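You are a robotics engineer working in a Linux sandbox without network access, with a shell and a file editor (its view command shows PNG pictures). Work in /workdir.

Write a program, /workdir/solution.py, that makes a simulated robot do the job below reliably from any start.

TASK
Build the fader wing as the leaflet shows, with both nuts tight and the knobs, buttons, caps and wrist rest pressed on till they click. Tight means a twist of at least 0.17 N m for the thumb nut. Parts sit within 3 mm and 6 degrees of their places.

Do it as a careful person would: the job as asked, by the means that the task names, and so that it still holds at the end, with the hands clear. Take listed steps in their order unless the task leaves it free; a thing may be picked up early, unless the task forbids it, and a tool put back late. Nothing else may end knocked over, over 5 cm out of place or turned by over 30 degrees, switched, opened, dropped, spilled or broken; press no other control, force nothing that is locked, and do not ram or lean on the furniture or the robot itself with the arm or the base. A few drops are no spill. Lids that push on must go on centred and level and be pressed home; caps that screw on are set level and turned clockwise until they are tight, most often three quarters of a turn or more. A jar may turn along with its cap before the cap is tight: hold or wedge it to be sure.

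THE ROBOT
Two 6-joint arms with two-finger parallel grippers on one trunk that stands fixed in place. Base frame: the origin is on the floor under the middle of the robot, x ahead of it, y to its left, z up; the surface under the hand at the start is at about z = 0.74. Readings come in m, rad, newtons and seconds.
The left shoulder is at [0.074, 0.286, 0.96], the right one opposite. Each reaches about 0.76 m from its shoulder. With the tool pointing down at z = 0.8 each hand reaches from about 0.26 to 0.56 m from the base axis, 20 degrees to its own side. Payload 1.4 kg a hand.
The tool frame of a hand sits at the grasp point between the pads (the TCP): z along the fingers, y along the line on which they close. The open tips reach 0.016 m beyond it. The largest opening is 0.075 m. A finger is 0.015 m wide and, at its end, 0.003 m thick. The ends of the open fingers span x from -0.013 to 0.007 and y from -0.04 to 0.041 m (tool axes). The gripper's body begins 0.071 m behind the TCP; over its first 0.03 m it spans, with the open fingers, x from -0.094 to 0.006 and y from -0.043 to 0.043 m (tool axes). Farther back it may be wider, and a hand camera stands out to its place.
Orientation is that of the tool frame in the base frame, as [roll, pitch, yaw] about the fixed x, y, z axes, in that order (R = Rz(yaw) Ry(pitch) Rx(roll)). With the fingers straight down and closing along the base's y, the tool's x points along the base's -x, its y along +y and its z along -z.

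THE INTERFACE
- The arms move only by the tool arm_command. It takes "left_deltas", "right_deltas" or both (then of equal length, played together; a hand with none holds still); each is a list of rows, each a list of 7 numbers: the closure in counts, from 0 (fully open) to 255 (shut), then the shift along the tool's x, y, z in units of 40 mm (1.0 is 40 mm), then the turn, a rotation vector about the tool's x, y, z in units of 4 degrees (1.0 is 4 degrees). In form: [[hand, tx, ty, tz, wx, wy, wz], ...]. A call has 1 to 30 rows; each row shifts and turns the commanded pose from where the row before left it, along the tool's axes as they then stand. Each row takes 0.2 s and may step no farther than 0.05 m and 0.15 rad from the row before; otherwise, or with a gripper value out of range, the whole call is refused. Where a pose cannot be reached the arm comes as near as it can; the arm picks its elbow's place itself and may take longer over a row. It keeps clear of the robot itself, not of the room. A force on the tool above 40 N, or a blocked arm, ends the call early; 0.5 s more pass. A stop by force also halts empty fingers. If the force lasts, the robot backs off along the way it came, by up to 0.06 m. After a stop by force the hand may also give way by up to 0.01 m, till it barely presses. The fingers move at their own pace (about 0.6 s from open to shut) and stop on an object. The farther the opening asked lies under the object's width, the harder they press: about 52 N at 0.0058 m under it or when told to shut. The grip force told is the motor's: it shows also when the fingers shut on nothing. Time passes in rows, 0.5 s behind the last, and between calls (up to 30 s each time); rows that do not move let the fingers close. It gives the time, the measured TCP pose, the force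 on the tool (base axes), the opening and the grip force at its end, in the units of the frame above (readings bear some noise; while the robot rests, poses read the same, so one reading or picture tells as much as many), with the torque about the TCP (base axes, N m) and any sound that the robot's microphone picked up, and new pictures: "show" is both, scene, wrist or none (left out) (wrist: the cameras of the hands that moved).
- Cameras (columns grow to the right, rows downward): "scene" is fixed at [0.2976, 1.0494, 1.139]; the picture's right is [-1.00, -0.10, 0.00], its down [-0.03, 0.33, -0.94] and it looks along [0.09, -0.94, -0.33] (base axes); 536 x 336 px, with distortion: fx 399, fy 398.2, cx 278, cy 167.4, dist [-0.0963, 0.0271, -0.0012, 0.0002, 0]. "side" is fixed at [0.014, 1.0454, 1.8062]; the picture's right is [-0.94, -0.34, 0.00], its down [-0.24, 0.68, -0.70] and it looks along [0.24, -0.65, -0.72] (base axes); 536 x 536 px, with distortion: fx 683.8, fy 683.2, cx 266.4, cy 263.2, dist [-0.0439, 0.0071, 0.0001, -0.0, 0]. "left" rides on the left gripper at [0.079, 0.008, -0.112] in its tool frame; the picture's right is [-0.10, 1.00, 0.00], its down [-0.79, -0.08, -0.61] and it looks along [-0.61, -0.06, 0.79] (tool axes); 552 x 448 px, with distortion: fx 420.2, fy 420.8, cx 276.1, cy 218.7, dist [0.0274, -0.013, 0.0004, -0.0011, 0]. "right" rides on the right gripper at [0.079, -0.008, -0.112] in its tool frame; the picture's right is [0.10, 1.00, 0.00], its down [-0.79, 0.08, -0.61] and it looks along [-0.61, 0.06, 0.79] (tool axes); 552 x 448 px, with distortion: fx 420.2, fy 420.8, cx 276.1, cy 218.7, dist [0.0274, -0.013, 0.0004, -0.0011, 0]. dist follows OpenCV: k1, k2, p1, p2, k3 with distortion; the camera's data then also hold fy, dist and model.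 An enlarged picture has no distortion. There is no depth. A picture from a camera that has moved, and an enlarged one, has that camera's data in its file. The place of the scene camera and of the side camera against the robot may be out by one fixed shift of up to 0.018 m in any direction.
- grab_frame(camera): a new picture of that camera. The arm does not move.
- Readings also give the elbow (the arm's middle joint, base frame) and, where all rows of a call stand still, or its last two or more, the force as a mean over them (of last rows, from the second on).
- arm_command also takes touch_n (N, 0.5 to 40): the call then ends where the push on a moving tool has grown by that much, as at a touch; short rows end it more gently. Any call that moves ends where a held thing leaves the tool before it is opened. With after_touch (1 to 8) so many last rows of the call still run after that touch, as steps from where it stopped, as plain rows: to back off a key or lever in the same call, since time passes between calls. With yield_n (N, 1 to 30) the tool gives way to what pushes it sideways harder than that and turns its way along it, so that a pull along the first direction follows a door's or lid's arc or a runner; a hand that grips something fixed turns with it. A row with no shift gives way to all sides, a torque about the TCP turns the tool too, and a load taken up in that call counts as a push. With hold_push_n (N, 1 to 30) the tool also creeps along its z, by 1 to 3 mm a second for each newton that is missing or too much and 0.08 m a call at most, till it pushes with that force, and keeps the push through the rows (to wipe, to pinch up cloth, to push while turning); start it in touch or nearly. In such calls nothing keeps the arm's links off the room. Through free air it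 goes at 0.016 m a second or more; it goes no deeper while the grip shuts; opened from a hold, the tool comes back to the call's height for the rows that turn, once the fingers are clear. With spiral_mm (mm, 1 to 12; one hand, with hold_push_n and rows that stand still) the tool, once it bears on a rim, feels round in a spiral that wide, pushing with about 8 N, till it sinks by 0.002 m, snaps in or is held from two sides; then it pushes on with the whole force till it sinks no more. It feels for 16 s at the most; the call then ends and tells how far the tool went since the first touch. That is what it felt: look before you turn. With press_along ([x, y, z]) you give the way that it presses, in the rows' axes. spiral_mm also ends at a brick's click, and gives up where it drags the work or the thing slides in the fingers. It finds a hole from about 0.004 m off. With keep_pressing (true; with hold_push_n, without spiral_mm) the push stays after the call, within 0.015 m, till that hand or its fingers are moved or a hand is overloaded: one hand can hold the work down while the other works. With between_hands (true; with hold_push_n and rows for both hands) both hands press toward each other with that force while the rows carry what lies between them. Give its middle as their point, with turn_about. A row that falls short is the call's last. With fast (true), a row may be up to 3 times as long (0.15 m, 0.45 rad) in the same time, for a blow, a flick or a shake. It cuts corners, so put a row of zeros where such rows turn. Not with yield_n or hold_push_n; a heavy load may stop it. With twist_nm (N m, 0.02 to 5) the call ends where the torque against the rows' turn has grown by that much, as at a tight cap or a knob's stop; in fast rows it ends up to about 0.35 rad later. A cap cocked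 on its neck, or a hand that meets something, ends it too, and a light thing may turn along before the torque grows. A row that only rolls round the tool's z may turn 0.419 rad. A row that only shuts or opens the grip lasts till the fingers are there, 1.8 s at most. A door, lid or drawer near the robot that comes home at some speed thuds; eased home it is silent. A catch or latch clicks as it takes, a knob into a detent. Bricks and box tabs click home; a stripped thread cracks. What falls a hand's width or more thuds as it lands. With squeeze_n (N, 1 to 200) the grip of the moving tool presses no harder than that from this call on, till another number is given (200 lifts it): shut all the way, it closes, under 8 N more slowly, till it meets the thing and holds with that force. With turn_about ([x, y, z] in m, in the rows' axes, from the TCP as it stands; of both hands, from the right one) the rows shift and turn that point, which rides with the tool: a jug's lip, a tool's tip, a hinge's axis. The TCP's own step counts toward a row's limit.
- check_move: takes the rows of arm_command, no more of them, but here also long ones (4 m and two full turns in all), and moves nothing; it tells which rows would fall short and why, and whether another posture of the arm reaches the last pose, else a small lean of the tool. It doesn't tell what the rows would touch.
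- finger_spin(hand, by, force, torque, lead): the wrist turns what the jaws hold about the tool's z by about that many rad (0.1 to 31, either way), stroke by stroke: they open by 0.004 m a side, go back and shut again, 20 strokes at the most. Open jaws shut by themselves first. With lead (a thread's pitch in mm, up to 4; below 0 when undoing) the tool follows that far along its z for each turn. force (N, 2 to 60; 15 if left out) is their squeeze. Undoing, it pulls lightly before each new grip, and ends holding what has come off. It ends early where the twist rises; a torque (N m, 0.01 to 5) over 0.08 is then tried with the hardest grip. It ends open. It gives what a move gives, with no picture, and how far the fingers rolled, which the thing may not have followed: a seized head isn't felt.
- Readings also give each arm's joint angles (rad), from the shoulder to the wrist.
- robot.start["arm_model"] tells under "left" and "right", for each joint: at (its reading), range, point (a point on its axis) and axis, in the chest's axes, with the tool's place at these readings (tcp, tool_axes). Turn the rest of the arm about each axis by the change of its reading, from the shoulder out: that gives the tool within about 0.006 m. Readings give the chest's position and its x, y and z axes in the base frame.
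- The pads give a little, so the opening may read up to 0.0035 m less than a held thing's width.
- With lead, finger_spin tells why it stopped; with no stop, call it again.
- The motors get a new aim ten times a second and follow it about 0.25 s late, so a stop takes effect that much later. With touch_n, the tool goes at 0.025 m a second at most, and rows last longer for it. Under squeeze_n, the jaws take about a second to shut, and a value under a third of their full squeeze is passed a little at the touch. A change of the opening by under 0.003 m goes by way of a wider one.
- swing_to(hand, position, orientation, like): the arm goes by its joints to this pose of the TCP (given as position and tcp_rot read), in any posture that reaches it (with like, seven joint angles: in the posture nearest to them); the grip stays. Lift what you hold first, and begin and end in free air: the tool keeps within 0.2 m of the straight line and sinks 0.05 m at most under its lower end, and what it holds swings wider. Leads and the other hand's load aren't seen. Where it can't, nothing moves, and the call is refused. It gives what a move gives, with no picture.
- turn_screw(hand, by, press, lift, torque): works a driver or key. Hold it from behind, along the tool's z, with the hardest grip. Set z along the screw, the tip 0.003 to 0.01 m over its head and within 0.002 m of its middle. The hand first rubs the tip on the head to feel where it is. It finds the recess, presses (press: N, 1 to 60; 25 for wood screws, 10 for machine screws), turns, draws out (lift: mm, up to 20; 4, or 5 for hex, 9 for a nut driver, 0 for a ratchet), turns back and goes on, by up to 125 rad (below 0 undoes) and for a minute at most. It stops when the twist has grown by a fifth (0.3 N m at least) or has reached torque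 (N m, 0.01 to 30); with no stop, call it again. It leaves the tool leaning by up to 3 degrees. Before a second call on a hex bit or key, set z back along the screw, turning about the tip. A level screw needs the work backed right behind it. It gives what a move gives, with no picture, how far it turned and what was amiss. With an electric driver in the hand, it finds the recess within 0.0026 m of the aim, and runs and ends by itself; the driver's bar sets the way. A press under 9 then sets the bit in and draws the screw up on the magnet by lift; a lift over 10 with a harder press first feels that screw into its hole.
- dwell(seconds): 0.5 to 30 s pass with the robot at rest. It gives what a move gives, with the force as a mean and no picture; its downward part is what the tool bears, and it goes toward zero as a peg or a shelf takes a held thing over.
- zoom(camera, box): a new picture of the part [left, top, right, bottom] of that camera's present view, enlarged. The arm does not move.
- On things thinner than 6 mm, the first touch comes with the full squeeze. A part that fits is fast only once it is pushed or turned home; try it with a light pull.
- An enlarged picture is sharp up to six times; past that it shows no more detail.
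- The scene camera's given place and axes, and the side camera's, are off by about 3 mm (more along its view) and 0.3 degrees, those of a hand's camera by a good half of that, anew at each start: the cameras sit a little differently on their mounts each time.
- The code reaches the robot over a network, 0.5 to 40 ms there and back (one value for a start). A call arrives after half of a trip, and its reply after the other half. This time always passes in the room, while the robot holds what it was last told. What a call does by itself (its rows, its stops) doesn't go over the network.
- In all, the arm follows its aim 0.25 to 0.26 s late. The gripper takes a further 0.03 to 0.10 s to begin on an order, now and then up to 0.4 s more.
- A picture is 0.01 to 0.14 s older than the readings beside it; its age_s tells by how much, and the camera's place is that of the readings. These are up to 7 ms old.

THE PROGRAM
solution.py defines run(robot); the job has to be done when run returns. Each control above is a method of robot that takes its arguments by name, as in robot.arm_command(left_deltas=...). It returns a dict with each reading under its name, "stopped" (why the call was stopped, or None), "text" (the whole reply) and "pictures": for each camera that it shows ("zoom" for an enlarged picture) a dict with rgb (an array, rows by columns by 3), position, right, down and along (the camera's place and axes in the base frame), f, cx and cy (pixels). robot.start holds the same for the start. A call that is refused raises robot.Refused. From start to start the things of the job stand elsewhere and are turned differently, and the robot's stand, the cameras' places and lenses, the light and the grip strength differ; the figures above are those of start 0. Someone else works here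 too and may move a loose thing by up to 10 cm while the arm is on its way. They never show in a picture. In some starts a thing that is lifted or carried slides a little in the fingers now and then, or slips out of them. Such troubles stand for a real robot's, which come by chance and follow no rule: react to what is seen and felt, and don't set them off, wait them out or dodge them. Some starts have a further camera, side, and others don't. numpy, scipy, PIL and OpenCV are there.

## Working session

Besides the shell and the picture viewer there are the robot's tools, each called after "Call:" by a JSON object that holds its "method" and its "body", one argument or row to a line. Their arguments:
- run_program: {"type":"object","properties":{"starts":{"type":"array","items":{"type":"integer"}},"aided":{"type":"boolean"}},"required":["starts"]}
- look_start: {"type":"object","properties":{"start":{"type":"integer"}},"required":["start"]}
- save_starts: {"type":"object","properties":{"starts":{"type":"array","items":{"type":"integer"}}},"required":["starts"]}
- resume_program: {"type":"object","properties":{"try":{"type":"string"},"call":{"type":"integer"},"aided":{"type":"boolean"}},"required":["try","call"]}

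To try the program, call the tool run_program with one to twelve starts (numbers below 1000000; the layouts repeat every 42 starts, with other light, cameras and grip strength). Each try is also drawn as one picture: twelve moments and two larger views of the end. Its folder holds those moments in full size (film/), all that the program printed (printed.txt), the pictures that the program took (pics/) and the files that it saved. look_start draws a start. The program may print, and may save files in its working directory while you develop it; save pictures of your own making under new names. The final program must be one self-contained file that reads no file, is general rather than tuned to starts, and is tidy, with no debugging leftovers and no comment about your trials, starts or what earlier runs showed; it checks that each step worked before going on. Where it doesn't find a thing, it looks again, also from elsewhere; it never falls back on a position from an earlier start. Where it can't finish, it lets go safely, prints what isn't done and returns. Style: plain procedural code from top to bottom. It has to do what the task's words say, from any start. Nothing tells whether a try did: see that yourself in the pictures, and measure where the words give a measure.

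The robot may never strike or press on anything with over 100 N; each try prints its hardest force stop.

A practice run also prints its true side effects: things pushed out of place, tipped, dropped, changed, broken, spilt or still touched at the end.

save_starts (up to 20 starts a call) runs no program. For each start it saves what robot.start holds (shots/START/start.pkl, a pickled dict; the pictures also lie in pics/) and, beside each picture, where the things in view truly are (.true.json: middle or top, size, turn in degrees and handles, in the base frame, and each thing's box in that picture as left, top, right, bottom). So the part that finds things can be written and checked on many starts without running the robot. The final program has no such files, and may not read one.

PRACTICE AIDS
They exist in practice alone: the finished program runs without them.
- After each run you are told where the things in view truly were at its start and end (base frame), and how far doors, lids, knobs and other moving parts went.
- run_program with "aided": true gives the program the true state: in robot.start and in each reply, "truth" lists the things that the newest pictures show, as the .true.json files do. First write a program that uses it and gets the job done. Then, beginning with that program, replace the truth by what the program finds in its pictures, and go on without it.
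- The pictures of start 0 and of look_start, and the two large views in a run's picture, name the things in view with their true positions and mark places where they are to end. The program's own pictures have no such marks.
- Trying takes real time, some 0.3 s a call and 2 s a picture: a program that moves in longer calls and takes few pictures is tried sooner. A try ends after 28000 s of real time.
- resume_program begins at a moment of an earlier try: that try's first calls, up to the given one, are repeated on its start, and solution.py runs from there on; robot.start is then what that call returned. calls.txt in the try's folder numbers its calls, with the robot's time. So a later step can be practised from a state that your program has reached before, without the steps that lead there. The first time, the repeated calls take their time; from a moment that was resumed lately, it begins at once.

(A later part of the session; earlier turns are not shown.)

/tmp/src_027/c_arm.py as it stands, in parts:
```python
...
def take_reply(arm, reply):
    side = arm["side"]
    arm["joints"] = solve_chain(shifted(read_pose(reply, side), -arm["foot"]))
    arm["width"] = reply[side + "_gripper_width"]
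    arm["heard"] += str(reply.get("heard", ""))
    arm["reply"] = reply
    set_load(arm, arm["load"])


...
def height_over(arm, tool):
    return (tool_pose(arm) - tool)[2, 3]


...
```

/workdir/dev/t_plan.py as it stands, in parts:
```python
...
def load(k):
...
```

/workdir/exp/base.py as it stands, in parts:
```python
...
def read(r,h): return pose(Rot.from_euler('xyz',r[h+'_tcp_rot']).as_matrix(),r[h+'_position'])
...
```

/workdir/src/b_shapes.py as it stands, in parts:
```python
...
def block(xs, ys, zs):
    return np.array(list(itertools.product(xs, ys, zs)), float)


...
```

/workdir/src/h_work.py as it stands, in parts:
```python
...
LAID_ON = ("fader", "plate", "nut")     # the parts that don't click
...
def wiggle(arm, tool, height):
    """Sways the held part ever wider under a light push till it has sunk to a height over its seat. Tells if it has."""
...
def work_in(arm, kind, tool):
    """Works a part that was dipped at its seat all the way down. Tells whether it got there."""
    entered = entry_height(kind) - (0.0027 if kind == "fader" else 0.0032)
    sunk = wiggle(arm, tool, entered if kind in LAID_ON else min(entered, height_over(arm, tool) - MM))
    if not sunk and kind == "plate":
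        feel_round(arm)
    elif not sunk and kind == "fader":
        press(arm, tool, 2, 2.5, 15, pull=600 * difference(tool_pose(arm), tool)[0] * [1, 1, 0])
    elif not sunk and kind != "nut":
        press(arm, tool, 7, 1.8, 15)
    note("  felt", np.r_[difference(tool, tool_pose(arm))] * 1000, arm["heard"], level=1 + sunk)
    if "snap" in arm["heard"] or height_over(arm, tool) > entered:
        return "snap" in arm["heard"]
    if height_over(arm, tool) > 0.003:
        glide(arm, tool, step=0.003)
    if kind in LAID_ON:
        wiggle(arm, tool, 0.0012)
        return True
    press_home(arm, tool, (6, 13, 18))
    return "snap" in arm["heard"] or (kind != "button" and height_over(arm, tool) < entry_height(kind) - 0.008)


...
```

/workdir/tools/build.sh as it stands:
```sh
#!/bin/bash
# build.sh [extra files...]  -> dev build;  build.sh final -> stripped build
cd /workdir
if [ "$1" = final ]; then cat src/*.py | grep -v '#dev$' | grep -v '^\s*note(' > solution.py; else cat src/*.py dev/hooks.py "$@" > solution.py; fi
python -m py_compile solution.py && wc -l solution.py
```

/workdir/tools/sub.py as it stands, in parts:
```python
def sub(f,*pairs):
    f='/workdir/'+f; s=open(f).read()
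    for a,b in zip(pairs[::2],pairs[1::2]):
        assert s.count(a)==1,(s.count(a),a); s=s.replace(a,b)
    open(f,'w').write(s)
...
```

```bash
cd /workdir && cat src/b_shapes.py; sed -n 1,60p src/f_find.py
```

```text
# ---------------------------------------------------------------- shapes, as sets of convex solids

CHANNELS = (54, 18, -18, -54)


def block(xs, ys, zs):
    return np.array(list(itertools.product(xs, ys, zs)), float)


def post(x, y, half, zs):
    return block((x - half, x + half), (y - half, y + half), zs)


def lathe(profile, x=0.0, y=0.0, sides=24):
    angles = np.arange(sides) * 2 * np.pi / sides
    return np.vstack([np.c_[x + radius * np.cos(angles), y + radius * np.sin(angles), np.full(sides, z)]
                      for radius, z in profile])


def rounded(corners, radius):
    angles = np.radians([0, 30, 60, 90])
    ball = np.array([[np.cos(a) * np.cos(b), np.sin(a) * np.cos(b), np.sin(b)] for a in angles for b in angles])
    return np.vstack([corner + np.sign(corner - corners.mean(0)) * radius * (ball - 1) for corner in corners])


def patch(xs, ys, z):
    """A rectangle drawn on a surface that faces up."""
    return block(xs, ys, [z])[[0, 2, 3, 1]]


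def make_shape(solids, marks=()):
    """Lists the edges and the faces of convex solids, and the edges of flat marks drawn on them."""
    ends, sides, planes = [], [], []
    index, base = [], 0  #dev
    for solid in solids:
        hull = ConvexHull(solid)
        planes.append(np.unique(hull.equations.round(5), axis=0) * [1, 1, 1, MM])
        for k in range(3):
            normals = np.stack([hull.equations[:, :3], hull.equations[hull.neighbors[:, k], :3]], axis=1)
            real = (hull.neighbors[:, k] > np.arange(len(normals))) & (normals.prod(1).sum(1) < 0.9999)
            ends.append(solid[hull.simplices[real][:, [k - 1, k - 2]]])
            sides.append(normals[real])
            index.append(hull.simplices[real][:, [k - 1, k - 2]] + base)  #dev
        base += len(solid)  #dev
    for mark in marks:
        ends.append(np.stack([mark, np.roll(mark, 1, axis=0)], axis=1))
        sides.append(np.broadcast_to(unit(np.cross(mark[1] - mark[0], mark[2] - mark[1])), ends[-1].shape))
        index.append(np.c_[np.arange(len(mark)), np.roll(np.arange(len(mark)), 1)] + base); base += len(mark)  #dev
    sides = np.vstack(sides)
    flatness = sides.prod(1).sum(1)
    return {"solids": solids, "marks": marks, "corners": np.vstack(solids) * MM, "ends": np.vstack(ends) * MM,
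            "sides": sides, "sharp": (flatness < 0.75) | (flatness > 0.9999), "drawn": flatness > 0.9999,
            "index": np.vstack(index),  #dev
            "planes": np.vstack(planes).astype(np.float32), "first_planes": np.cumsum([0, *map(len, planes[:-1])])}


def finger_solids(opening, toe=6.5):
    """The two fingers and their slides, in the tool's frame."""
    solids = [block((-95, 7), (-45, 45), (-92, -65))]
    sections = ((-6.1, 2.9, 16), (-25.3, 7.2, -8), (-48, 17, -30), (-95, 27, -51), (-95, 28, -68))
    for side in (1, -1):
        rings = [block((heel, toe), (side * opening / 2, side * (opening / 2 + thick)), [z]) for heel, thick, z in sections]
        solids += [np.vstack(pair) for pair in zip(rings, rings[1:])]
    return solids


def hand_points(opening):
    """Points all over the hand, with its camera and its motor, in the tool's frame."""
    camera = np.vstack([block([x], (-19, 19), [z]) for x, z in ((5, -108), (5, -150), (89, -108), (103, -127))])
    solids = [*finger_solids(opening), camera, block((-76, -12), (-32, 32), (-200, -92))]
    blends = [np.linspace([1, 0], [0, 1], count) for count in (6, 7, 3)]
    return np.einsum("ai,bj,ck,sijkd->sabcd", *blends, np.reshape(solids, (-1, 2, 2, 2, 3))).reshape(-1, 3) * MM


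SHUT_HAND, FINGER_TRAVEL = hand_points(0), hand_points(1000) - hand_points(0)


def hand_at(tool, opening):
    return carry(tool, SHUT_HAND + FINGER_TRAVEL * opening)


def chassis_solids():
    solids = [block((-90.3, 119.2), (-106.7, 106.7), (0, 8.9)), block((-88.8, 116.6), (-79.8, 79.8), (8.9, 10.7)),
              block((-125, -95.8), (-106.7, 106.7), (0, 20.3)), block((-95.8, -90.3), (-106.7, 106.7), (0, 32.5)),
              block((119.2, 125), (-106.7, 106.7), (0, 32.5))]
    for side in (1, -1):
        solids += [rounded(block((-125, 125), (106.7 * side, 119.2 * side), (0, 35.5)), 3.4),
                   lathe([(6.55, 8.9), (6.55, 33.3)], -20, 90 * side, 6),
                   lathe([(2.9, 33.3), (2.9, 50.7), (1.5, 52)], -20, 90 * side, 12),
                   lathe([(2.9, 20.3), (2.9, 28.9), (1.5, 30.4)], -111.2, 60 * side, 12)]
    for y in CHANNELS:
        solids += [block((-89.4, 28.2), (y + 8.3 * side, y + 11.3 * side), (10.7, 16.2)) for side in (1, -1)]
        solids += [block(xs, (y - 11.3, y + 11.3), (10.7, 16.2)) for xs in ((-89.4, -86.4), (25.2, 28.2))]
        solids += [post(63, y, 4.8, (10.7, 36.4)), post(63, y, 2.4, (36.4, 43)), post(99, y, 6.2, (10.7, 27.1)),
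                   lathe([(3.9, 27.1), (3.9, 35.5)], 99, y, 12), lathe([(2.9, 35.5), (2.9, 46.8), (1.5, 48.3)], 99, y, 12)]
    return solids


def plate_marks():
    marks = [patch((4.1, 20), (-74, 74), 19.2), *(lathe([(3.75, 2.5)], -35, y, 12) for y in (90, -90))]
    for y in CHANNELS:
        marks += [patch((-89.3, -12.7), (y - 2.9, y + 2.9), 2.5), patch((5.3, 18.7), (y - 16.5, y + 16.5), 19.2)]
        marks += [patch((x - 6.8, x + 6.8), (y - 6.8, y + 6.8), 2.5) for x in (48, 84)]
    return marks


OPEN_FINGERTIPS = {**make_shape(finger_solids(75.5, 5.7)[1::4]), "sharp": False}
CHASSIS = make_shape(chassis_solids(), [patch((1.7, 22), (y - 6.2, y + 6.2), 10.8) for y in CHANNELS])
FADER = make_shape([block((-55, 33.1), (-7.7, 7.7), (0, 21.5)), block((33.1, 55), (-7.7, 7.7), (0, 3.8)),
                    lathe([(7.8, 3.8), (7.8, 17.7)], 45.6), lathe([(5, 17.7), (5, 21.2)], 45.6),
                    block((-20.2, -10.2), (-1.2, 1.2), (21.5, 26.8)), block((-18.7, -11.7), (-1, 1), (26.8, 36.8))],
                   [patch((-42.1, 30.5), (-1.33, 1.33), 21.6)])
CAP = make_shape([rounded(block((-12, 12), (-6.5, 6.5), (0, 14.1)), 1.5)], [patch((-1.05, 1.05), (-6.1, 6.1), 14.25)])
BUTTON = make_shape([rounded(post(0, 0, 8, (0, 13.1)), 1.7)], [patch((-2.8, 2.8), (-2.8, 2.8), -0.1)[::-1]])
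KNOB = make_shape([lathe([(8.55, 0), (8.55, 2), (6.5, 5)]), lathe([(7.85, 1), (7.85, 16.8), (6.95, 19)])],
                  [lathe([(3.35, -0.1)], sides=16)[::-1]])
NUT = make_shape([lathe([(7.6, 0), (7.6, 8)]), lathe([(6, 4.8), (11.05, 7.3), (11.05, 16), (10.35, 17.1)])],
                 [lathe([(3.4, 17.2)], sides=16), lathe([(4.5, -0.1)], sides=16)[::-1]])
PLATE = make_shape([block((-109.4, 109.2), (-106.2, 106.2), (0, 2.4)), rounded(block((3.7, 20.4), (-76, 76), (0, 19.1)), 1.5)],
                   plate_marks())
REST = make_shape([np.vstack([block((-13, 13), (-100, 100), [0]), rounded(block((-13, 13), (-100, 100), (11, 20.9)), 4)])],
                  [lathe([(3.4, -0.1)], 0, y, 12)[::-1] for y in (60, -60)])

ROBOT_STAND = [block((-260, 0), (-460, 460), (0, 875))]

# The leaflet with its printed frame, and the room that its stand takes, from its lower right corner.
LEAFLET = make_shape([block((0, 0.2), (0, 418), (0, 300)) @ turn(-30 * DEGREE * Y) - 4 * Z],
                     [block([-0.1], (8.2, 409.8), (6.2, 293.8))[[0, 1, 3, 2]] @ turn(-30 * DEGREE * Y) - 4 * Z])
LEAFLET_STAND = [block((5 * k - 3, 400), (-3, 421), (0, 6 + 9 * k)) for k in range(32)]

# The bench around the chassis: the board, the wall and the bins.
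BENCH = [block((-160, 160), (-400, 400), (-9, 0)), block((-400, 600), (-1200, -780), (0, 900)),
         *(block((x, 600), (420 * side, 900 * side), (0, top)) for x, top in ((225, 115), (300, 220)) for side in (1, -1))]
BOARD_RIMS = [(X, block((-159.6, 159.6), range(-385, 386, 2), [-1.5])), (Y, block(range(-145, 146, 2), (-399.6, 399.6), [-1.5]))]

# What the small parts go onto, from their seats.
STEMS = {"nut": make_shape([lathe([(2.9, 0), (2.9, 15.7), (1.5, 17)])]),
         "button": make_shape([post(0, 0, 2.4, (-0.6, 5.7))]),
         "knob": make_shape([lathe([(2.9, -1), (2.9, 10.3), (1.5, 11.8)])]),
         "cap": make_shape([block((-3.5, 3.5), (-1, 1), (1, 11))])}


# ---------------------------------------------------------------- the parts

# turns: how many times a part looks the same in a full turn. hue: its colour, in degrees.
# lies: how it may be tipped, in degrees about its x and y. grips: a point, the width there and the way of closing.
# mouth: how high above its seat it meets what guides it, in mm. topple: how far from upright it may be let go.
KINDS = {
    "fader": {"shape": FADER, "turns": 1, "hue": 48, "span": 0.13, "lies": [(0, 0), (90, 0), (-90, 0)],
              "grips": [((-5, 0, 14), 15.4, Y), ((-15.2, 0, 33), 7, X), ((5, 0, 10.7), 21.5, Z)], "sure": 0.72, "mouth": 5.5, "topple": 20, "weight": 0.8},
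    "plate": {"shape": PLATE, "turns": 1, "hue": None, "span": 0.3, "lies": [(0, 0)],
              "grips": [((12, 0, 11), 20, X)], "sure": 0.8, "mouth": 19.5, "topple": 0, "lean": 9, "weight": 4.5, "alike": range(-108, 109, 36)},
    "nut": {"shape": NUT, "turns": 24, "hue": None, "span": 0.05, "lies": [(0, 0), (35, 0), (65, 0), (90, 0), (145, 0), (180, 0)],
            "grips": [((0, 0, 11.5), 22, Y), ((0, 0, 8.5), 17, Z)], "sure": 0.7, "mouth": 17, "topple": 22, "lean": 5, "short": 8},
    "button": {"shape": BUTTON, "turns": 4, "hue": 171, "span": 0.05, "lies": [(0, 0), (45, 0), (90, 0)],
               "grips": [((0, 0, 7.5), 16, Y), ((0, 0, 6.5), 13, Z)], "sure": 0.7, "mouth": 6.5, "topple": 28},
    **{colour + " knob": {"shape": KNOB, "turns": 24, "hue": hue, "span": 0.05, "lies": [(0, 0), (35, 0), (90, 0), (180, 0)],
                          "grips": [((0, 0, 10.5), 15.8, Y), ((0, 0, 9.5), 19, Z)], "sure": 0.7, "mouth": 11.8, "topple": 24}
       for colour, hue in (("red", 2), ("yellow", 46), ("green", 127), ("blue", 222))},
    "cap": {"shape": CAP, "turns": 2, "hue": None, "span": 0.05, "lies": [(0, 0), (45, 0), (0, 25), (90, 0), (0, 90)],
            "grips": [((0, 0, 8), 13, Y), ((0, 0, 8), 24, X), ((0, 0, 7), 14, Z)], "sure": 0.88, "mouth": 11, "topple": 25},
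    "wrist rest": {"shape": REST, "turns": 2, "hue": None, "span": 0.3, "lies": [(0, 0), (0, 22), (0, 90)],
                   "grips": [((0, 0, 16), 26, X), ((7, 0, 10.5), 21, Z), ((0, 0, 4), 26, X)], "sure": 0.85, "mouth": 11.5, "topple": 36, "lean": 9, "short": 4, "weight": 0.8, "alike": range(-50, 51, 5)},
}
BOXES = ("button", "cap", "wrist rest")
SEATS = [*(("fader", (-30.6, y, 10.7)) for y in CHANNELS), ("plate", (15, 0, 32.9)),
         ("nut", (-20, 90, 35.3)), ("nut", (-20, -90, 35.3)), *(("button", (63, y, 36.5)) for y in CHANNELS),
         *((colour + " knob", (99, y, 36.5)) for colour, y in zip(("red", "yellow", "green", "blue"), CHANNELS)),
         *(("cap", (-45.8, y, 36.5)) for y in CHANNELS), ("wrist rest", (-111.2, 0, 20.3))]


def middle_of(shape, frame=np.eye(4)):
    return carry(frame, (shape["corners"].min(0) + shape["corners"].max(0)) / 2)


def surface_points(shape, frame):
    return carry(frame, np.vstack([shape["corners"], shape["ends"].mean(1)]))


def fixed_things(world):
    return [(CHASSIS["solids"], world["chassis"]),
            *((KINDS[kind]["shape"]["solids"], world["chassis"] @ seat) for kind, seat in world["fitted"])]


def loose_things(world, but=None):
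    return [(KINDS[part["kind"]]["shape"]["solids"], part["pose"]) for part in world["parts"] if part is not but]


def height_map(world, things=()):
    """For each square millimetre of the bench, how high the things on it reach."""
    heights = np.full(MAP_SIZE[::-1], TABLE, np.float32)
    front_of_stand = pose(position=X * min(0.182, world["bench"][0, 3] - 0.228))
    things = [(ROBOT_STAND, front_of_stand), (BENCH, world["bench"]), (LEAFLET_STAND, world["leaflet"]), *fixed_things(world), *things]
    solids = [carry(frame, solid * MM) for solids, frame in things for solid in solids]
    for solid in sorted(solids, key=lambda solid: solid[:, 2].max()):
        cells = np.rint((solid[:, :2] - MAP_CORNER) / MM).astype(np.int32)
        cv2.fillConvexPoly(heights, cv2.convexHull(cells), float(solid[:, 2].max()))
    return heights


def without_stand(heights):
    return np.where(heights > BOARD + 0.105, TABLE, heights)
```

```bash
cd /workdir && sed -n 1,60p dev/off.py | cut -c1-220; cat > dev/t_pop.py <<'E'
import sys,pickle,numpy as np
np.set_printoptions(precision=1,suppress=True,linewidth=200)
def recs(r):
    out=[]
    with open(f'runs/{r}/log.pkl','rb') as f:
        while True:
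            try: out.append(pickle.load(f))
            except EOFError: return out
for a in sys.argv[1:]:
    r,lo,hi=a.split(':')
    print(r)
    for d in recs(r.replace('_','_start')):
        if d['kind']=='call' and int(lo)<=d['n']<=int(hi):
            q=d['r']; print(d['n'],d['name'],np.array(q['left_position'])*1000,np.array(q['left_tcp_rot'])*1000,q['left_ft_force'],q['left_moment'],'w %.1f'%(q['left_gripper_width']*1000),q['left_grip_force'],q.get('heard',''))
E
python3 dev/t_pop.py 027_58:1399:1405 027_88:1360:1365 027_95:1460:1465 027_103:1362:1367 027_86:1738:1743
```

```text
# offline helpers: exec(open('/workdir/dev/off.py').read())
import os
os.environ['OMP_NUM_THREADS']=os.environ['OPENBLAS_NUM_THREADS']='1'
import glob,pickle,sys,time,json
for _f in sorted(glob.glob('/workdir/src/*.py'))+['/workdir/dev/hooks.py']: exec(compile(open(_f).read(),_f,'exec'))
def note(*a,level=1):
    if level<=VERB: print(*['%.3f'%x if isinstance(x,float) else x for x in a])
def keep(*a,**k): pass
VERB=0
def rundir(r): return r if '/' in str(r) else sorted(glob.glob('/workdir/runs/%s*'%r))[0]
def records(r):
    out=[]
    with open(rundir(r)+'/log.pkl','rb') as f:
        while True:
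            try: out.append(pickle.load(f))
            except (EOFError,pickle.UnpicklingError): break
    F=sorted(glob.glob(rundir(r)+'/pics/*_zoom.png'),key=lambda f:int(os.path.basename(f).split('_')[0])); V=[e for e in out if e['kind']=='view']
    for e,f in zip(V,F[-len(V):] if len(F)>len(V)+1 else F): e['file']=f
    return out
def load_view(r,e):
    v=dict(e['view']); v['rgb']=cv2.imread(e['file'])[:,:,::-1].copy(); v['tag']=e['tag']; v['file']=e['file']; v['truth']=e['truth']
    v['covered']=silhouette(v,finger_solids(v['width']/MM-.5),v['tool']); return v
def views(r,tag=''): return [load_view(r,e) for e in records(r) if e['kind']=='view' and tag in e['tag']]
def draw(v,items=(),sc=1,text='',gamma=.75):
    im=cv2.resize((255*(v['rgb'][:,:,::-1]/255.)**gamma).astype(np.uint8),None,fx=sc,fy=sc,interpolation=cv2.INTER_CUBIC if sc>=1 else cv2.INTER_AREA)
    for shape,T in items:
        P,W=outline(v,shape,T,1500)
        if not len(P): continue
        P=carry(T,P); a,g,w=find_edges(v,P,W@T[:3,:3].T,2)
        for u,dd,ww in zip(project(v,P),g,w): cv2.circle(im,tuple(((u+.5)*sc*16-8).astype(int)),8,(0,255,255) if ww>0 and abs(dd)<1.2 else (255,0,255),-1,cv2.LINE_AA,4)
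    cv2.putText(im,'%s %s'%(v.get('n',''),text),(3,13),cv2.FONT_HERSHEY_SIMPLEX,.45,(0,255,255),1)
    return im
def mont(ims,cols,out='a'):
    h=max(i.shape[0] for i in ims);w=max(i.shape[1] for i in ims)
    M=np.zeros((-(-len(ims)//cols)*h,cols*w,3),np.uint8)
    for k,i in enumerate(ims): M[k//cols*h:k//cols*h+i.shape[0],k%cols*w:k%cols*w+i.shape[1]]=i if i.ndim==3 else i[...,None]
    cv2.imwrite('/workdir/view/%s.png'%out,M)
def fitparams(fn,P,V,fixed=(),reaches=(8,6,4,3,2.5,2.5),slack=(.02,.02,.02,.1,.1,.1),hold=.5):
    names=[k for k in P if k not in fixed]
    for reach in reaches:
        So,Ma=fn(P); m=make_shape(So,Ma); V0=np.vstack(list(So)+list(Ma)); D=[]
        for k in names:
            So,Ma=fn({**P,k:P[k]+.01}); D.append((np.vstack(list(So)+list(Ma))-V0)/.01*MM)
        D=np.stack(D,2); A=np.eye(len(names))*hold*reach**2; b=np.zeros(len(names)); sc=[]
        for v in V:
            d=norm(v['T'][:3,3]-v['camera'][:3,3])/v['f']
            v['T'],s=track(v,m,v['T'],(reach+2)*d,slack,1000); sc.append(s); T=v['T']
            Q,W=outline(v,m,T,2000); e,f=v['dev_edge']; Q=carry(T,Q)
            a,g,w=find_edges(v,Q,W@T[:3,:3].T,reach); G=pixel_rates(v,Q,a); W=np.sqrt(w/(1+(g/(reach*.4))**2)**2)
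            Dp=D[m['index'][e,0]]*f[:,None,None]+D[m['index'][e,1]]*(1-f[:,None,None])
            J=np.c_[G,np.cross(Q-Q.mean(0),G)]*W[:,None]; K=np.einsum('ij,ijk->ik',G@T[:3,:3],Dp)*W[:,None]
            K-=J@np.linalg.lstsq(J,K,rcond=1e-4)[0]; A+=K.T@K; b+=K.T@(g*W)
        for k,dx in zip(names,np.linalg.solve(A,b)): P[k]+=dx
    print({k:round(float(v),2) for k,v in P.items()}); print([round(float(s),2) for s in sc])
    return make_shape(*fn(P))
def oldviews(r,tag=''):
    L=pickle.load(open(rundir(r)+'/log.pkl','rb')); out=[]
    for e in L['log']:
        if e['kind']=='pic' and tag in e['tag'] and e['cam'] in('left','right') and 'dist' not in e['p']:
            p=e['p'];h=e['cam'];C=camera_pose(p);T=C@inv(inv(read_pose(L['start'],h))@camera_pose(L['start']['pictures'][h]))
027_58
1399 arm_command [329.8 111.9 804.7] [3124.   -2. 1546.] [0.3, -0.6, 1.3] [0.01, 0.0, 0.05] w 25.1 60.2 
1400 arm_command [329.2 111.4 800. ] [3126.    0. 1546.] [2.5, -1.6, 4.2] [0.06, 0.07, 0.04] w 25.1 60.2 
1401 arm_command [328.7 111.8 798.4] [3128.    2. 1548.] [0.0, -0.8, 9.6] [0.41, -0.03, 0.0] w 25.1 59.5 
1402 arm_command [328.5 111.6 797.7] [3126.    0. 1550.] [-0.5, -2.3, 18.6] [0.08, -0.2, -0.02] w 25.1 60.1 
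1403 arm_command [325.6 112.6 799.6] [3136.   -7. 1554.] [-1.9, -0.1, 1.3] [0.04, -0.04, 0.0] w 35.0 0.1 snap
1404 arm_command [325.5 113.  839. ] [3138.   -9. 1554.] [-0.7, -0.7, -3.7] [-0.03, -0.02, 0.03] w 35.0 0.1 pop
1405 arm_command [325.4 112.5 838.9] [3138.   -7. 1552.] [0.7, 0.7, -0.1] [-0.02, 0.01, -0.05] w 70.0 0.0 
027_88
1360 arm_command [331.9 162.1 806.4] [3135.  -19. 1519.] [-1.3, 0.8, 2.5] [-0.07, 0.03, 0.02] w 25.2 53.9 
1361 arm_command [332.4 161.2 804.1] [3128.  -16. 1513.] [-0.7, 0.5, 0.5] [-0.01, 0.01, -0.04] w 25.2 54.0 
1362 arm_command [331.9 160.4 798.6] [3127.  -12. 1513.] [1.2, -0.4, 5.1] [-0.03, -0.32, -0.08] w 25.2 53.9 snap
1363 arm_command [328.1 161.4 799.4] [-3141.   -15.  1515.] [-2.2, 1.6, -0.8] [0.0, -0.01, 0.02] w 35.0 0.1 
1364 arm_command [329.1 161.6 839.3] [-3142.   -12.  1511.] [0.0, -0.2, -2.5] [-0.03, -0.02, 0.05] w 35.0 0.1 pop
1365 arm_command [329.  161.3 838.9] [-3140.   -10.  1511.] [-0.8, 0.6, -0.8] [0.0, -0.02, 0.04] w 70.0 0.0 
027_95
1460 arm_command [327.8 168.9 803.3] [-3096.    21.  1573.] [1.4, -0.2, 1.3] [-0.09, 0.02, 0.0] w 25.2 53.0 
1461 arm_command [327.5 169.5 801.3] [-3094.    21.  1573.] [-0.7, -0.2, 0.6] [-0.09, 0.03, -0.04] w 25.2 52.7 
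1462 arm_command [327.3 169.2 795.9] [-3093.    17.  1574.] [0.1, -0.6, 4.0] [0.07, -0.31, -0.02] w 25.2 53.1 snap
1463 arm_command [323.9 169.3 796.9] [-3080.    17.  1574.] [-2.0, 0.7, 0.7] [0.0, -0.05, 0.01] w 35.0 0.0 
1464 arm_command [324.4 168.1 837.1] [-3079.    17.  1573.] [0.3, -0.7, -2.3] [0.0, -0.03, -0.04] w 35.0 0.1 
1465 arm_command [324.4 167.6 836.8] [-3080.    17.  1571.] [-0.2, -0.5, 0.1] [0.01, 0.02, -0.02] w 70.1 0.0 
027_103
1362 arm_command [329.3 162.2 803.2] [3127.  -57. 1561.] [0.4, -0.1, 2.3] [0.03, 0.01, -0.01] w 25.1 53.1 
1363 arm_command [329.2 162.2 802.7] [3126.  -57. 1561.] [-0.1, -0.6, 2.8] [0.06, -0.01, -0.06] w 25.1 53.1 
1364 arm_command [328.5 161.7 800.1] [3126.  -57. 1561.] [-2.7, 1.1, 3.3] [0.05, -0.58, -0.1] w 25.1 52.3 snap
1365 arm_command [325.2 161.8 800.4] [3140.  -59. 1560.] [1.4, -0.9, -0.9] [0.01, 0.01, -0.04] w 35.0 0.1 
1366 arm_command [325.6 162.4 840.3] [3140.  -61. 1560.] [-0.6, 0.9, -2.8] [-0.05, -0.07, 0.02] w 35.0 0.0 
1367 arm_command [325.2 161.8 839.8] [3140.  -59. 1559.] [0.9, -0.7, -0.4] [-0.01, 0.03, 0.01] w 70.1 0.1 
027_86
1738 arm_command [278.9 178.1 802.6] [-3037.   -50.  1604.] [0.9, 0.2, 0.3] [0.0, 0.05, 0.01] w 25.1 52.9 
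1739 arm_command [278.6 177.7 799.4] [-3034.   -52.  1604.] [0.1, 0.0, 3.0] [0.15, -0.06, -0.05] w 25.1 52.8 
1740 arm_command [278.6 178.7 797.5] [-3033.   -49.  1609.] [0.4, -1.4, 12.6] [0.01, -0.19, -0.08] w 25.1 52.6 snap
1741 arm_command [274.9 178.  798. ] [-3021.   -49.  1611.] [-1.1, 0.9, 0.3] [-0.08, -0.04, -0.03] w 35.0 0.1 
1742 arm_command [274.6 178.8 837.4] [-3016.   -51.  1611.] [-0.5, 0.5, -2.7] [0.01, -0.02, 0.06] w 35.1 0.0 
1743 arm_command [275.2 178.2 837.6] [-3018.   -50.  1611.] [1.1, -0.8, -1.0] [-0.02, 0.0, -0.01] w 70.1 0.0 
```

```bash
cd /workdir && cat src/g_grasp.py; for r in 021_start13 021_start2 021_start5 021_start8 022_start1 022_start3; do echo $r; grep -n "'pop'\|==== SEAT" runs/$r/log.txt | grep -B1 "'pop'" | cut -c1-100; done
```

```text
# ---------------------------------------------------------------- choosing how to take a part and where to set it

# Grips that are not square, for parts that are hard to get at: roll and yaw in rad, shift and lift in mm.
SKEWS = [(0.28, 0, 0, 0), (-0.28, 0, 0, 0), *itertools.product([0], (0, 0.35, -0.35), (2.5, -2.5), [0]),
         *itertools.product([0], (0, 0.35, -0.35, 0.7, -0.7), [0], (0, 2.5))]


def obstacle_map(world, but=None):
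    return cv2.dilate(height_map(world, loose_things(world, but)), np.ones((3, 3)))


@functools.cache
def grasps_for(kind):
    """The ways to hold a part: tool poses in its frame, the width between the pads and a cost."""
    turns, grasps = KINDS[kind]["turns"], []
    for number, (point, width, closing) in enumerate(KINDS[kind]["grips"]):
        steps = range(turns if point[0] else 1 if closing[2] else turns // 2)
        backs = (0, 3, 5, 7) if closing[2] else (0, 2, 4)
        for step, side, angle, back in itertools.product(steps, (1, -1), np.arange(56) * 360 / 56, backs):
            ahead = turn(closing * angle * DEGREE) @ np.roll(closing, 1)
            axes = np.c_[np.cross(side * closing, ahead), side * closing, ahead]
            end_in_view = -12 * np.sign(axes[1, 0]) * Y * (kind == "wrist rest")
            tool = pose(turn(Z * 2 * np.pi * step / turns)) @ pose(axes, (point + end_in_view - back * ahead) * MM - axes @ PAD)
            grasps.append({"tool": tool, "width": width * MM, "cost": 0.04 * back * min(back, 4) + 0.4 * number + 2 * (width < 10)})
    return grasps


def way_up(tool):
    """The direction nearest to straight up in which open fingers slide off what lies between them."""
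    return unit(Z - tool[2, 1] * tool[:3, 1])


def effort(arm, obstacles, tool, width, gaps):
    """How awkward a pose is for the hand, infinite if it can't be taken, and the best of the gaps beside the part."""
    joints = solve_chain(inv(arm["base"]) @ tool) - arm["offsets"]
    margin = min((joints - JOINT_LOW).min(), (JOINT_HIGH - joints).min())
    if margin < 0.07 or tool[2, 2] > -0.35:
        return np.inf, 0
    cost = 1.5 * max(1.25 - joints[2], 0) + 14 * max(0.95 - joints[2], 0) ** 2 + 3 * max(0.25 - margin, 0)
    cost += 2 * (1 + tool[2, 2]) + 0.05 * joints[5] ** 2
    room, choices = clearance(obstacles, hand_at(tool, width)), [(np.inf, 0)]
    for gap in gaps:
        if room > 0.8 * MM:
            room = min(room, clearance(obstacles, hand_at(tool, width + 2 * gap * MM)))
        spare = trunk_room(arm, tool, width + 2 * gap * MM) if room > 0.8 * MM and tool[0, 3] < 0.32 else 1
        if room > 0.8 * MM and spare > 0:
            tight = 0.3 * max(2.5 - room / MM, 0) + 0.08 * max(15 - spare / MM, 0)
            choices.append((cost + tight + 4 / gap - 4 / gaps[-1], gap * MM))
    return min(choices)


def best_goal(arm, obstacles, grasp, goals):
    """Of the poses in which a held part might be set down, each with its cost, the easiest: cost, gap and pose."""
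    best = np.inf, 0, None
    for goal, extra, steepest in goals:
        tool = goal @ grasp["tool"]
        if extra < best[0] and -tool[2, 2] > np.cos(steepest * DEGREE):
            cost, gap = effort(arm, obstacles, tool, grasp["width"], (2.5, 4.5))
            if cost + extra < best[0]:
                best = cost + extra, gap, goal
    return best


def ways_to_take(arm, obstacles, part, skews):
    """The poses from which an arm can grip a part. A skew rolls, turns, shifts and lifts the hand off the square grip."""
    takes, widened = [], cv2.dilate(obstacles, np.ones((9, 9)))
    corners = carry(part["pose"], KINDS[part["kind"]]["shape"]["corners"])
    for grasp in grasps_for(part["kind"]):
        square = part["pose"] @ grasp["tool"]
        if square[2, 2] > -0.5 or abs(square[2, 1]) > 0.65:
            continue
        along = unit(np.cross(square[:3, 1], Z))
        for roll, yaw, shift, lift in skews:
            moved = shifted(square, (shift * along + lift * way_up(square)) * MM)
            tool = turned(moved, roll * along + yaw * Z, carry(moved, PAD))
            width = grasp["width"] + 0.015 * (abs(roll) + abs(yaw))
            if KINDS[part["kind"]]["span"] < 0.1:
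                width = np.ptp(corners @ tool[:3, 1])
            cost, gap = effort(arm, obstacles, tool, width, (2, 3.5, 6, 9))
            if cost < np.inf:
                tried = sum(norm(np.r_[difference(tool, other)] / np.repeat([0.02, 0.2], 3)) < 1 for other in arm["shunned"])
                cost += grasp["cost"] + np.abs([roll, yaw, shift, lift, square[2, 1], tried]) @ [5, 3.5, 0.2, 0.5, 2, 1.5]
                cramped = clearance(widened, hand_at(tool, width + 2 * gap)) < 0
                eye = carry(tool, arm["mount"][:3, 3]) + 0.035 * Z
                cost += 0.3 * cramped + 2.5 * screened(obstacles, eye, corners[::len(corners) // 12 + 1]).mean() ** 2
                takes.append({"cost": cost, "tool": tool, "grasp": {**grasp, "tool": inv(part["pose"]) @ moved},
                              "opening": width + 2 * gap, "narrow": gap < 0.005 or cramped})
    return takes


def plan_move(world, arm, part, make_goals, skews=((0, 0, 0, 0),), like=None):
    """The easiest way for an arm to take a part so that it can set it down at one of the goals."""
    obstacles = obstacle_map(world, part)
    takes = ways_to_take(arm, obstacles, part, skews)
    goals = make_goals(world, arm, part, obstacles) if takes else []
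    for take in takes if like is not None else ():
        take["cost"] += 0.7 * min(norm(take["tool"] - like), 1)
    best = {"cost": np.inf}
    for take in sorted(takes, key=lambda take: take["cost"])[:400]:
        if goals and take["cost"] + goals[0][1] + 0.15 < best["cost"]:
            cost, gap, goal = best_goal(arm, obstacles, take["grasp"], goals)
            if take["cost"] + cost < best["cost"]:
                best = {**take, "cost": take["cost"] + cost, "gap": gap, "goal": goal,
                        "arm": arm, "part": part, "make_goals": make_goals, "skews": skews}
    return best


def seat_goals(world, arm, part, obstacles):
    """The poses in which a part fits the next seat, each with a cost and the steepest lean of the tool."""
    kind, place = SEATS[len(world["fitted"])]
    turns, raised = KINDS[kind]["turns"], np.add(place, Z * KINDS[kind].get("short", 0)) * MM
    return [(world["chassis"] @ pose(turn(Z * 2 * np.pi * k / turns), raised), 0, KINDS[kind].get("lean", 32))
            for k in range(turns)]


def board_goals(world, arm, part, obstacles):
    """Free places on the board where a part can be set down: upright, or else lying so that it is easy to right."""
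    kind, frame = KINDS[part["kind"]], part["pose"]
    points = np.vstack([kind["shape"]["corners"][::3], kind["shape"]["ends"].mean(1)[::5]]) - middle_of(kind["shape"])
    free = cv2.distanceTransform(np.uint8(np.abs(obstacles - BOARD) < 0.001), cv2.DIST_L2, 3) * MM
    spots = carry(world["bench"], block(range(-140, 141, 20), range(-380, 381, 20), [0]) * MM)
    spots = spots[map_at(free, spots) > 0.02]
    from_arm, from_left = ((spots - each["foot"]) * [1, 1, 0] for each in (arm, world["left"]))
    righting, shares = swing_between(frame[:3, 2], Z), (0.5, 1)
    if frame[2, 2] < -0.6:
        righting, shares = swing_between(frame[:3, int(part["kind"] != "wrist rest")], Z), (0.4, 0.75)
    turns = [(righting, 0)]
    if norm(righting) > 0.3:
        turns += [(righting - unit(righting) * share * kind["topple"] * DEGREE, 0.9 * share) for share in shares]
        turns += [(0 * Z, 6 if kind["span"] > 0.1 else 4)]
    goals = []
    for (vector, extra), yaw in itertools.product(turns, np.radians(np.arange(0, 360, 20))):
        rotation = turn(Z * yaw) @ turn(vector) @ frame[:3, :3]
        spread, lying = points @ rotation.T, abs(rotation[2, 2]) < 0.6
        room = map_at(free, spots[:, None] + spread).min(1)
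        far = np.abs(norm(from_arm, axis=1) - 0.36) + 2 * np.abs(norm(from_left, axis=1) - (0.48 if lying else 0.36))
        if lying:
            far += 0.15 * (1 + unit(from_left) @ rotation[:, 2])
        elif kind["span"] > 0.1:
            askew = kind["turns"] * heading(world["chassis"][:3, :3].T @ rotation[:, 0])
            far += 0.25 * abs(np.angle(np.exp(1j * askew))) / kind["turns"]
        for plenty in (0.025, 0.06):
            best = np.argmin(2 * far + 30 * np.maximum(plenty - room, 0))
            if room[best] > 0.008:
                position = spots[best] - Z * spread[:, 2].min() - rotation @ middle_of(kind["shape"])
                goals.append((pose(rotation, position), extra + 2 * far[best], 64))
    return sorted(goals, key=lambda goal: goal[1])


def choose_move(world, parts):
    """The next move toward fitting one of the parts: to its seat, else to a better place, else clearing its neighbours."""
    kind, arms = parts[0]["kind"], (world["left"], world["right"])
    moves = [plan_move(world, world["left"], part, seat_goals) for part in parts]
    if min(move["cost"] for move in moves) > 2.2:
        moves += [plan_move(world, arm, part, board_goals) for part in parts for arm in arms]
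    if min(move["cost"] for move in moves) > 4:
        moves += [plan_move(world, arm, part, board_goals, SKEWS) for part in parts for arm in arms]
    if min(move["cost"] for move in moves) == np.inf:
        near = [other for other in world["parts"] if other["kind"] not in (kind, "plate")
                and any(norm(other["pose"][:3, 3] - part["pose"][:3, 3]) < 0.08 for part in parts)]
        moves += [plan_move(world, arm, other, board_goals) for other in near for arm in arms]
    return min(moves, key=lambda move: move["cost"] + 1.5 * (move.get("make_goals") is board_goals))


021_start13
233:[245] !! arm_command {'heard': 'pop'}
336:[326] !! arm_command {'heard': 'pop'}
021_start2
502:[470] !! arm_command {'heard': 'pop'}
021_start5
546:[547] !! arm_command {'heard': 'pop'}
021_start8
379:[244] !! arm_command {'head pan, tilt': [0.284, 1.129], 'heard': 'pop'}
474:[290] !! arm_command {'head pan, tilt': [0.284, 1.129], 'heard': 'pop'}
022_start1
1673:[1539] ==== SEAT 19 wrist rest t 2561.000 cpu 111.655 wall 2443.045 MB 229
1860:[1735] !! arm_command {'heard': 'pop'}
022_start3
985:[985] ==== SEAT 9 button t 1768.400 cpu 98.756 wall 1748.628 MB 179
1100:[1059] !! arm_command {'heard': 'pop'}
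```

```bash
cd /workdir && cat > /tmp/e1.py <<'E'
exec(open('tools/sub.py').read())
sub('src/c_arm.py','''    arm["heard"] += str(reply.get("heard", ""))
''','''    arm["heard"] = (arm["heard"] + str(reply.get("heard", ""))).split("pop")[-1]      # a pop undoes a snap
''')
sub('src/h_work.py','''    if kind in LAID_ON:
        wiggle(arm, tool, 0.0012)
        return True
''','''    if kind == "wrist rest":        # it is pressed home from above, as a finger would jam between it and the plate
        return height_over(arm, tool) < 0.003 or wiggle(arm, tool, 0.003)
    if kind in LAID_ON:
        wiggle(arm, tool, 0.0012)
        return True
''')
sub('src/b_shapes.py','''         *(block((x, 600), (420 * side, 900 * side), (0, top)) for x, top in ((225, 115), (300, 220)) for side in (1, -1))]
''','''         *(block((x, 600), (y * side, 900 * side), (0, top)) for side in (1, -1)
           for x, y, top in ((231, 403, 72), (225, 420, 115), (300, 420, 220)))]
''')
E
python3 /tmp/e1.py; cat dev/t_hard.py | cut -c1-200; cat dev/t_mock.py | cut -c1-200 | head -70; cat dev/main.py
```

```text
# t_hard.py seed runs... : swap other kinds and lies into the hard places of real layouts
exec(open('/workdir/dev/off.py').read())
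rng=np.random.default_rng(int(sys.argv[1]))
V=[('nut',(180,0)),('nut',(62,0)),('nut',(0,0)),('button',(0,0)),('button',(90,0)),('red knob',(90,0)),('red knob',(0,0)),('cap',(0,0)),('cap',(90,0))]
for run in sys.argv[2:]:
    w0=state(run,5)
    for p in w0['parts']:
        c=middle_of(KINDS[p['kind']]['shape'],p['pose']); d=min(norm((c-w0[s]['foot'])[:2]) for s in('left','right'))
        if KINDS[p['kind']]['span']>.1 or not(d>.56 or (c[0]<.21 and rng.random()<.35)): continue
        out=[]
        for i in rng.choice(len(V),4,False):
            kind,lie=V[i]; sh=KINDS[kind]['shape']; w=dict(w0); w['parts']=[q for q in w0['parts'] if q is not p]
            R=turn(Z*rng.uniform(0,6.3))@turn(np.radians([*lie,0])); f=pose(R,c-R@middle_of(sh)); f=shifted(f,-Z*clearance(w['ground'],surface_points(sh,f)))
            part=dict(kind=kind,pose=f,score=1); w['parts'].append(part); m=choose_move(w,[part])
            out.append('%s%d:%.1f%s'%(kind[:3],lie[0],m['cost'],'' if m.get('part',part) is part else '*'))
        print(run[-2:],'(%d,%d) d%.2f'%(*c[:2]*1000,d),' '.join(out),flush=True)
import sys; K=int(sys.argv[1]); sys.argv=sys.argv[:1]
exec(open('/workdir/dev/t_plan.py').read())
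src=open('/workdir/tools/dry.py').read().split('os.makedirs')[0]; exec(src)
class M(R):
    def arm_command(s,**k):
        r=R.arm_command(s,**k); r['stopped']=None; r['text']=''; r['heard']='snap' if DEV.get('pressing') else ''
        for h in('left','right'):
            if h+'_deltas' in k: r[h+'_gripper_width']=max(.075*(1-k[h+'_deltas'][-1][0]/255),.014)
        return r
    def finger_spin(s,**k): return {**s.r,'stopped':'x','text':'spin'}
world=load(K); rb=M(K); world['assembly']=CHASSIS
for s in('left','right'): world[s]['robot']=rb
FRICTION=FRICTION*0+1e-5
_set_load=set_load
def set_load(arm,n): _set_load(arm,0); arm['friction']=FRICTION; arm['droop']*=0
_track,_slide,_refit=track,slide,refit
def track(view,shape,guess,*a,**k): _track(view,shape,guess,*a,**k); return guess,.9
def slide(view,shape,guesses,reach): _slide(view,shape,guesses[:3],reach); return [guesses[len(guesses)//2]]
def refit(world,view,kind,guess,reach): _refit(world,view,kind,guess,reach); return guess,.9
_nudge=nudge
def nudge(arm,change): send(arm,[arm['aim']+change])
def survey(*a): pass
_ph=press_home
def press_home(*a): DEV['pressing']=1; _ph(*a); DEV['pressing']=0
TRIES=3
VERB=1; DEV['tries']=6
for kind,place in SEATS:
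    print('====',kind)
    if not parts_of(world,kind) or not fit_next_part(world):
        print('FAILED'); world['fitted'].append((kind,pose(position=np.array(place)*MM)))
print(rb.calls,rb.rows,rb.pics)
LIMIT=105; TRIES=14
def snapshot(world):
    keep('state',world={k:({a:b for a,b in v.items() if a not in('robot','reply','lens')} if k in('left','right') else v) for k,v in world.items() if k not in('ground','assembly')})
def run(robot):
    robot=Recorder(robot); DEV['tag']='cal'; t0=_tm.time(); cv2.setNumThreads(1)
    world={"left": new_arm(robot, "left"), "right": new_arm(robot, "right"), "parts": [], "fitted": [], "misses": [], "assembly": CHASSIS}; set_up(world)
    note('PARTS',len(world['parts']),[k for k in KINDS if sought(world,k)],'cpu',_tm.process_time())
    for kind,place in SEATS:
        snapshot(world); note('==== SEAT',len(world['fitted']),kind,'t',world['left']['reply']['time_s'],'cpu',_tm.process_time(),'wall',_tm.time()-t0,'MB',__import__('resource').getrusage(0).ru_maxrss//1000)
        if _os.path.exists('/workdir/STOP') or _tm.time()-t0>LIMIT*60: note('STOPPED'); break
        try: ok=fit_next_part(world)
        except Exception:
            import traceback; note('CRASH',traceback.format_exc()); ok=False
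        if not ok:
            note('FAILED',kind); print('failed',kind)
            if kind=='plate': return
            world['fitted'].append((kind,pose(position=np.array(place)*MM)))
    for s in('left','right'): park(world[s])
```

```bash
cd /workdir && tools/build.sh dev/main.py && (timeout 400 python3 dev/t_mock.py 0 2>&1 | grep -i "====\|FAILED\|error\|Trace\|line " | tr '\n' ' ' | cut -c1-1500); echo; cat dev/t_plan.py | cut -c1-220 | head -30
```

```text
1995 solution.py
Traceback (most recent call last):   File "/workdir/dev/t_mock.py", line 11, in <module>   File "<string>", line 10, in load   File "/workdir/src/f_find.py", line 69, in map_ground   File "/workdir/src/f_find.py", line 51, in height_map KeyError: 'leaflet' 

exec(open('/workdir/dev/off.py').read())
N={'motor fader':'fader','fader cap':'cap','mute button':'button','wrist rest':'wrist rest','face plate':'plate'}
class Rb: pass
def load(k):
    rb=Rb(); rb.start=pickle.load(open('shots/%d/start.pkl'%k,'rb')); T={}
    for f in glob.glob('shots/%d/pics/*.true.json'%k):
        J=json.load(open(f))
        for t in (J if isinstance(J,list) else J['things']): T[tuple(t['centre'])]=t
    c=[t for t in T.values() if 'chassis' in t['name']][0]['centre']; C=pose(position=[c[0],c[1],.749])
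    world=dict(chassis=C,fitted_bench=C,parts=[],fitted=[],left=new_arm(rb,'left'),right=new_arm(rb,'right')); map_ground(world)
    for t in T.values():
        kind='nut' if 'nut' in t['name'] else N.get(t['name'],t['name'])
        if kind not in KINDS: continue
        sh=KINDS[kind]['shape']; R=turn(Z*(t['yaw']+90)*DEGREE); p=(np.array(t['centre'])-C[:3,3])*[1,1,0]
        if t['tilt']>2:
            out=unit(p-np.clip(p,[-.13,-.37,0],[.13,.37,0])+1e-6*X)
            ax=[R@X,-R@X,R@Y,-R@Y]
            if kind=='wrist rest' or kind=='fader' and t['tilt']<20: ax=ax[:2]
            elif kind=='fader' or kind=='cap' and t['tilt']>30: ax=ax[2:]
            d=max(ax,key=lambda a:a@out); R=turn(np.cross(Z,d)*t['tilt']*DEGREE)@R
        P=pose(R,np.array(t['centre'])-R@middle_of(sh)); P[2,3]+=t['foot_top_z'][0]-carry(P,sh['corners'])[:,2].min()
        world['parts'].append(dict(kind=kind,pose=P,score=1))
    return world
for k in map(int,sys.argv[1:]):
    world=load(k); out=[]; t0=time.time()
    for kind,place in SEATS:
        s=''
        for n in range(5):
            if not parts_of(world,kind): break
            m=choose_move(world,kind)
```

```bash
cd /workdir && timeout 550 python3 dev/t_hard.py 1 027_start47 027_start59 027_start86 027_start88 027_start90 027_start92 027_start93 027_start95 027_start96 027_start98 027_start103 2>&1 | tail -40
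```

```text
47 (576,-39) d0.58 red0:1.1 but0:1.8 cap90:3.0 nut0:1.1
47 (601,14) d0.61 nut180:7.7 but90:9.6 cap0:4.7 red90:8.1
47 (630,-124) d0.60 nut180:7.4 cap0:2.7 nut62:6.8 but0:2.5
Traceback (most recent call last):
  File "/workdir/dev/t_hard.py", line 6, in <module>
    w0=state(run,5)
  File "<string>", line 68, in state
IndexError: list index out of range
```

```bash
cd /workdir && sed -i "s/world=dict(chassis=C,fitted_bench=C,/world=dict(chassis=C,fitted_bench=C,misses=[],leaflet=C@pose(position=(0.213,-0.22,0)),/" dev/t_plan.py && (timeout 400 python3 dev/t_mock.py 0 2>&1 | grep -i "====\|FAILED\|error\|Trace\|line " | tr '\n' ' ' | cut -c1-1500) & 
cd /workdir && timeout 550 python3 dev/t_hard.py 1 027_start86 027_start88 027_start90 027_start92 027_start93 027_start95 027_start96 027_start98 027_start103 2>&1 | tail -40; wait
```

```text
==== fader ==== fader ==== fader ==== fader ==== plate ==== nut FAILED ==== nut FAILED ==== button ==== button FAILED ==== button ==== button ==== red knob ==== yellow knob FAILED ==== green knob ==== blue knob ==== cap ==== cap ==== cap FAILED ==== cap ==== wrist rest 
88 (636,-96) d0.61 red0:1.4 but0:3.0 cap90:3.0 nut0:1.4
90 (579,-1) d0.60 nut180:3.9 but90:5.8 cap0:2.1 red90:5.5
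90 (684,-14) d0.69 nut180:8.4 cap0:4.9 nut62:7.0 but0:4.9
93 (629,0) d0.64 nut180:7.8 red90:8.5 nut62:3.8 cap0:3.1
95 (621,-109) d0.59 red90:5.8 nut62:5.1 but0:2.0 nut180:6.2
96 (208,127) d0.23 red90:2.9 red0:0.2 but0:0.7 cap90:5.9
96 (193,36) d0.30 but0:3.4 red90:4.3 nut180:4.1 red0:0.3
98 (649,-123) d0.62 cap0:1.4 nut62:1.2 nut0:1.0 red90:2.0
98 (620,-71) d0.61 red90:4.2 cap90:6.8 nut62:4.9 but0:1.6
03 (662,-111) d0.63 red90:2.8 but90:3.5 cap90:3.2 but0:2.6
03 (603,-70) d0.59 nut180:4.6 but90:7.2 cap90:5.0 nut0:1.2
```

```bash
cd /workdir && tools/build.sh dev/main.py && rm -rf /tmp/src_028 && cp -r src /tmp/src_028 && df -h /workdir | tail -1 && ls STOP
```

```text
1995 solution.py
/dev/vda        252G  9.7G   72G  12% /ls: cannot access 'STOP': No such file or directory
```

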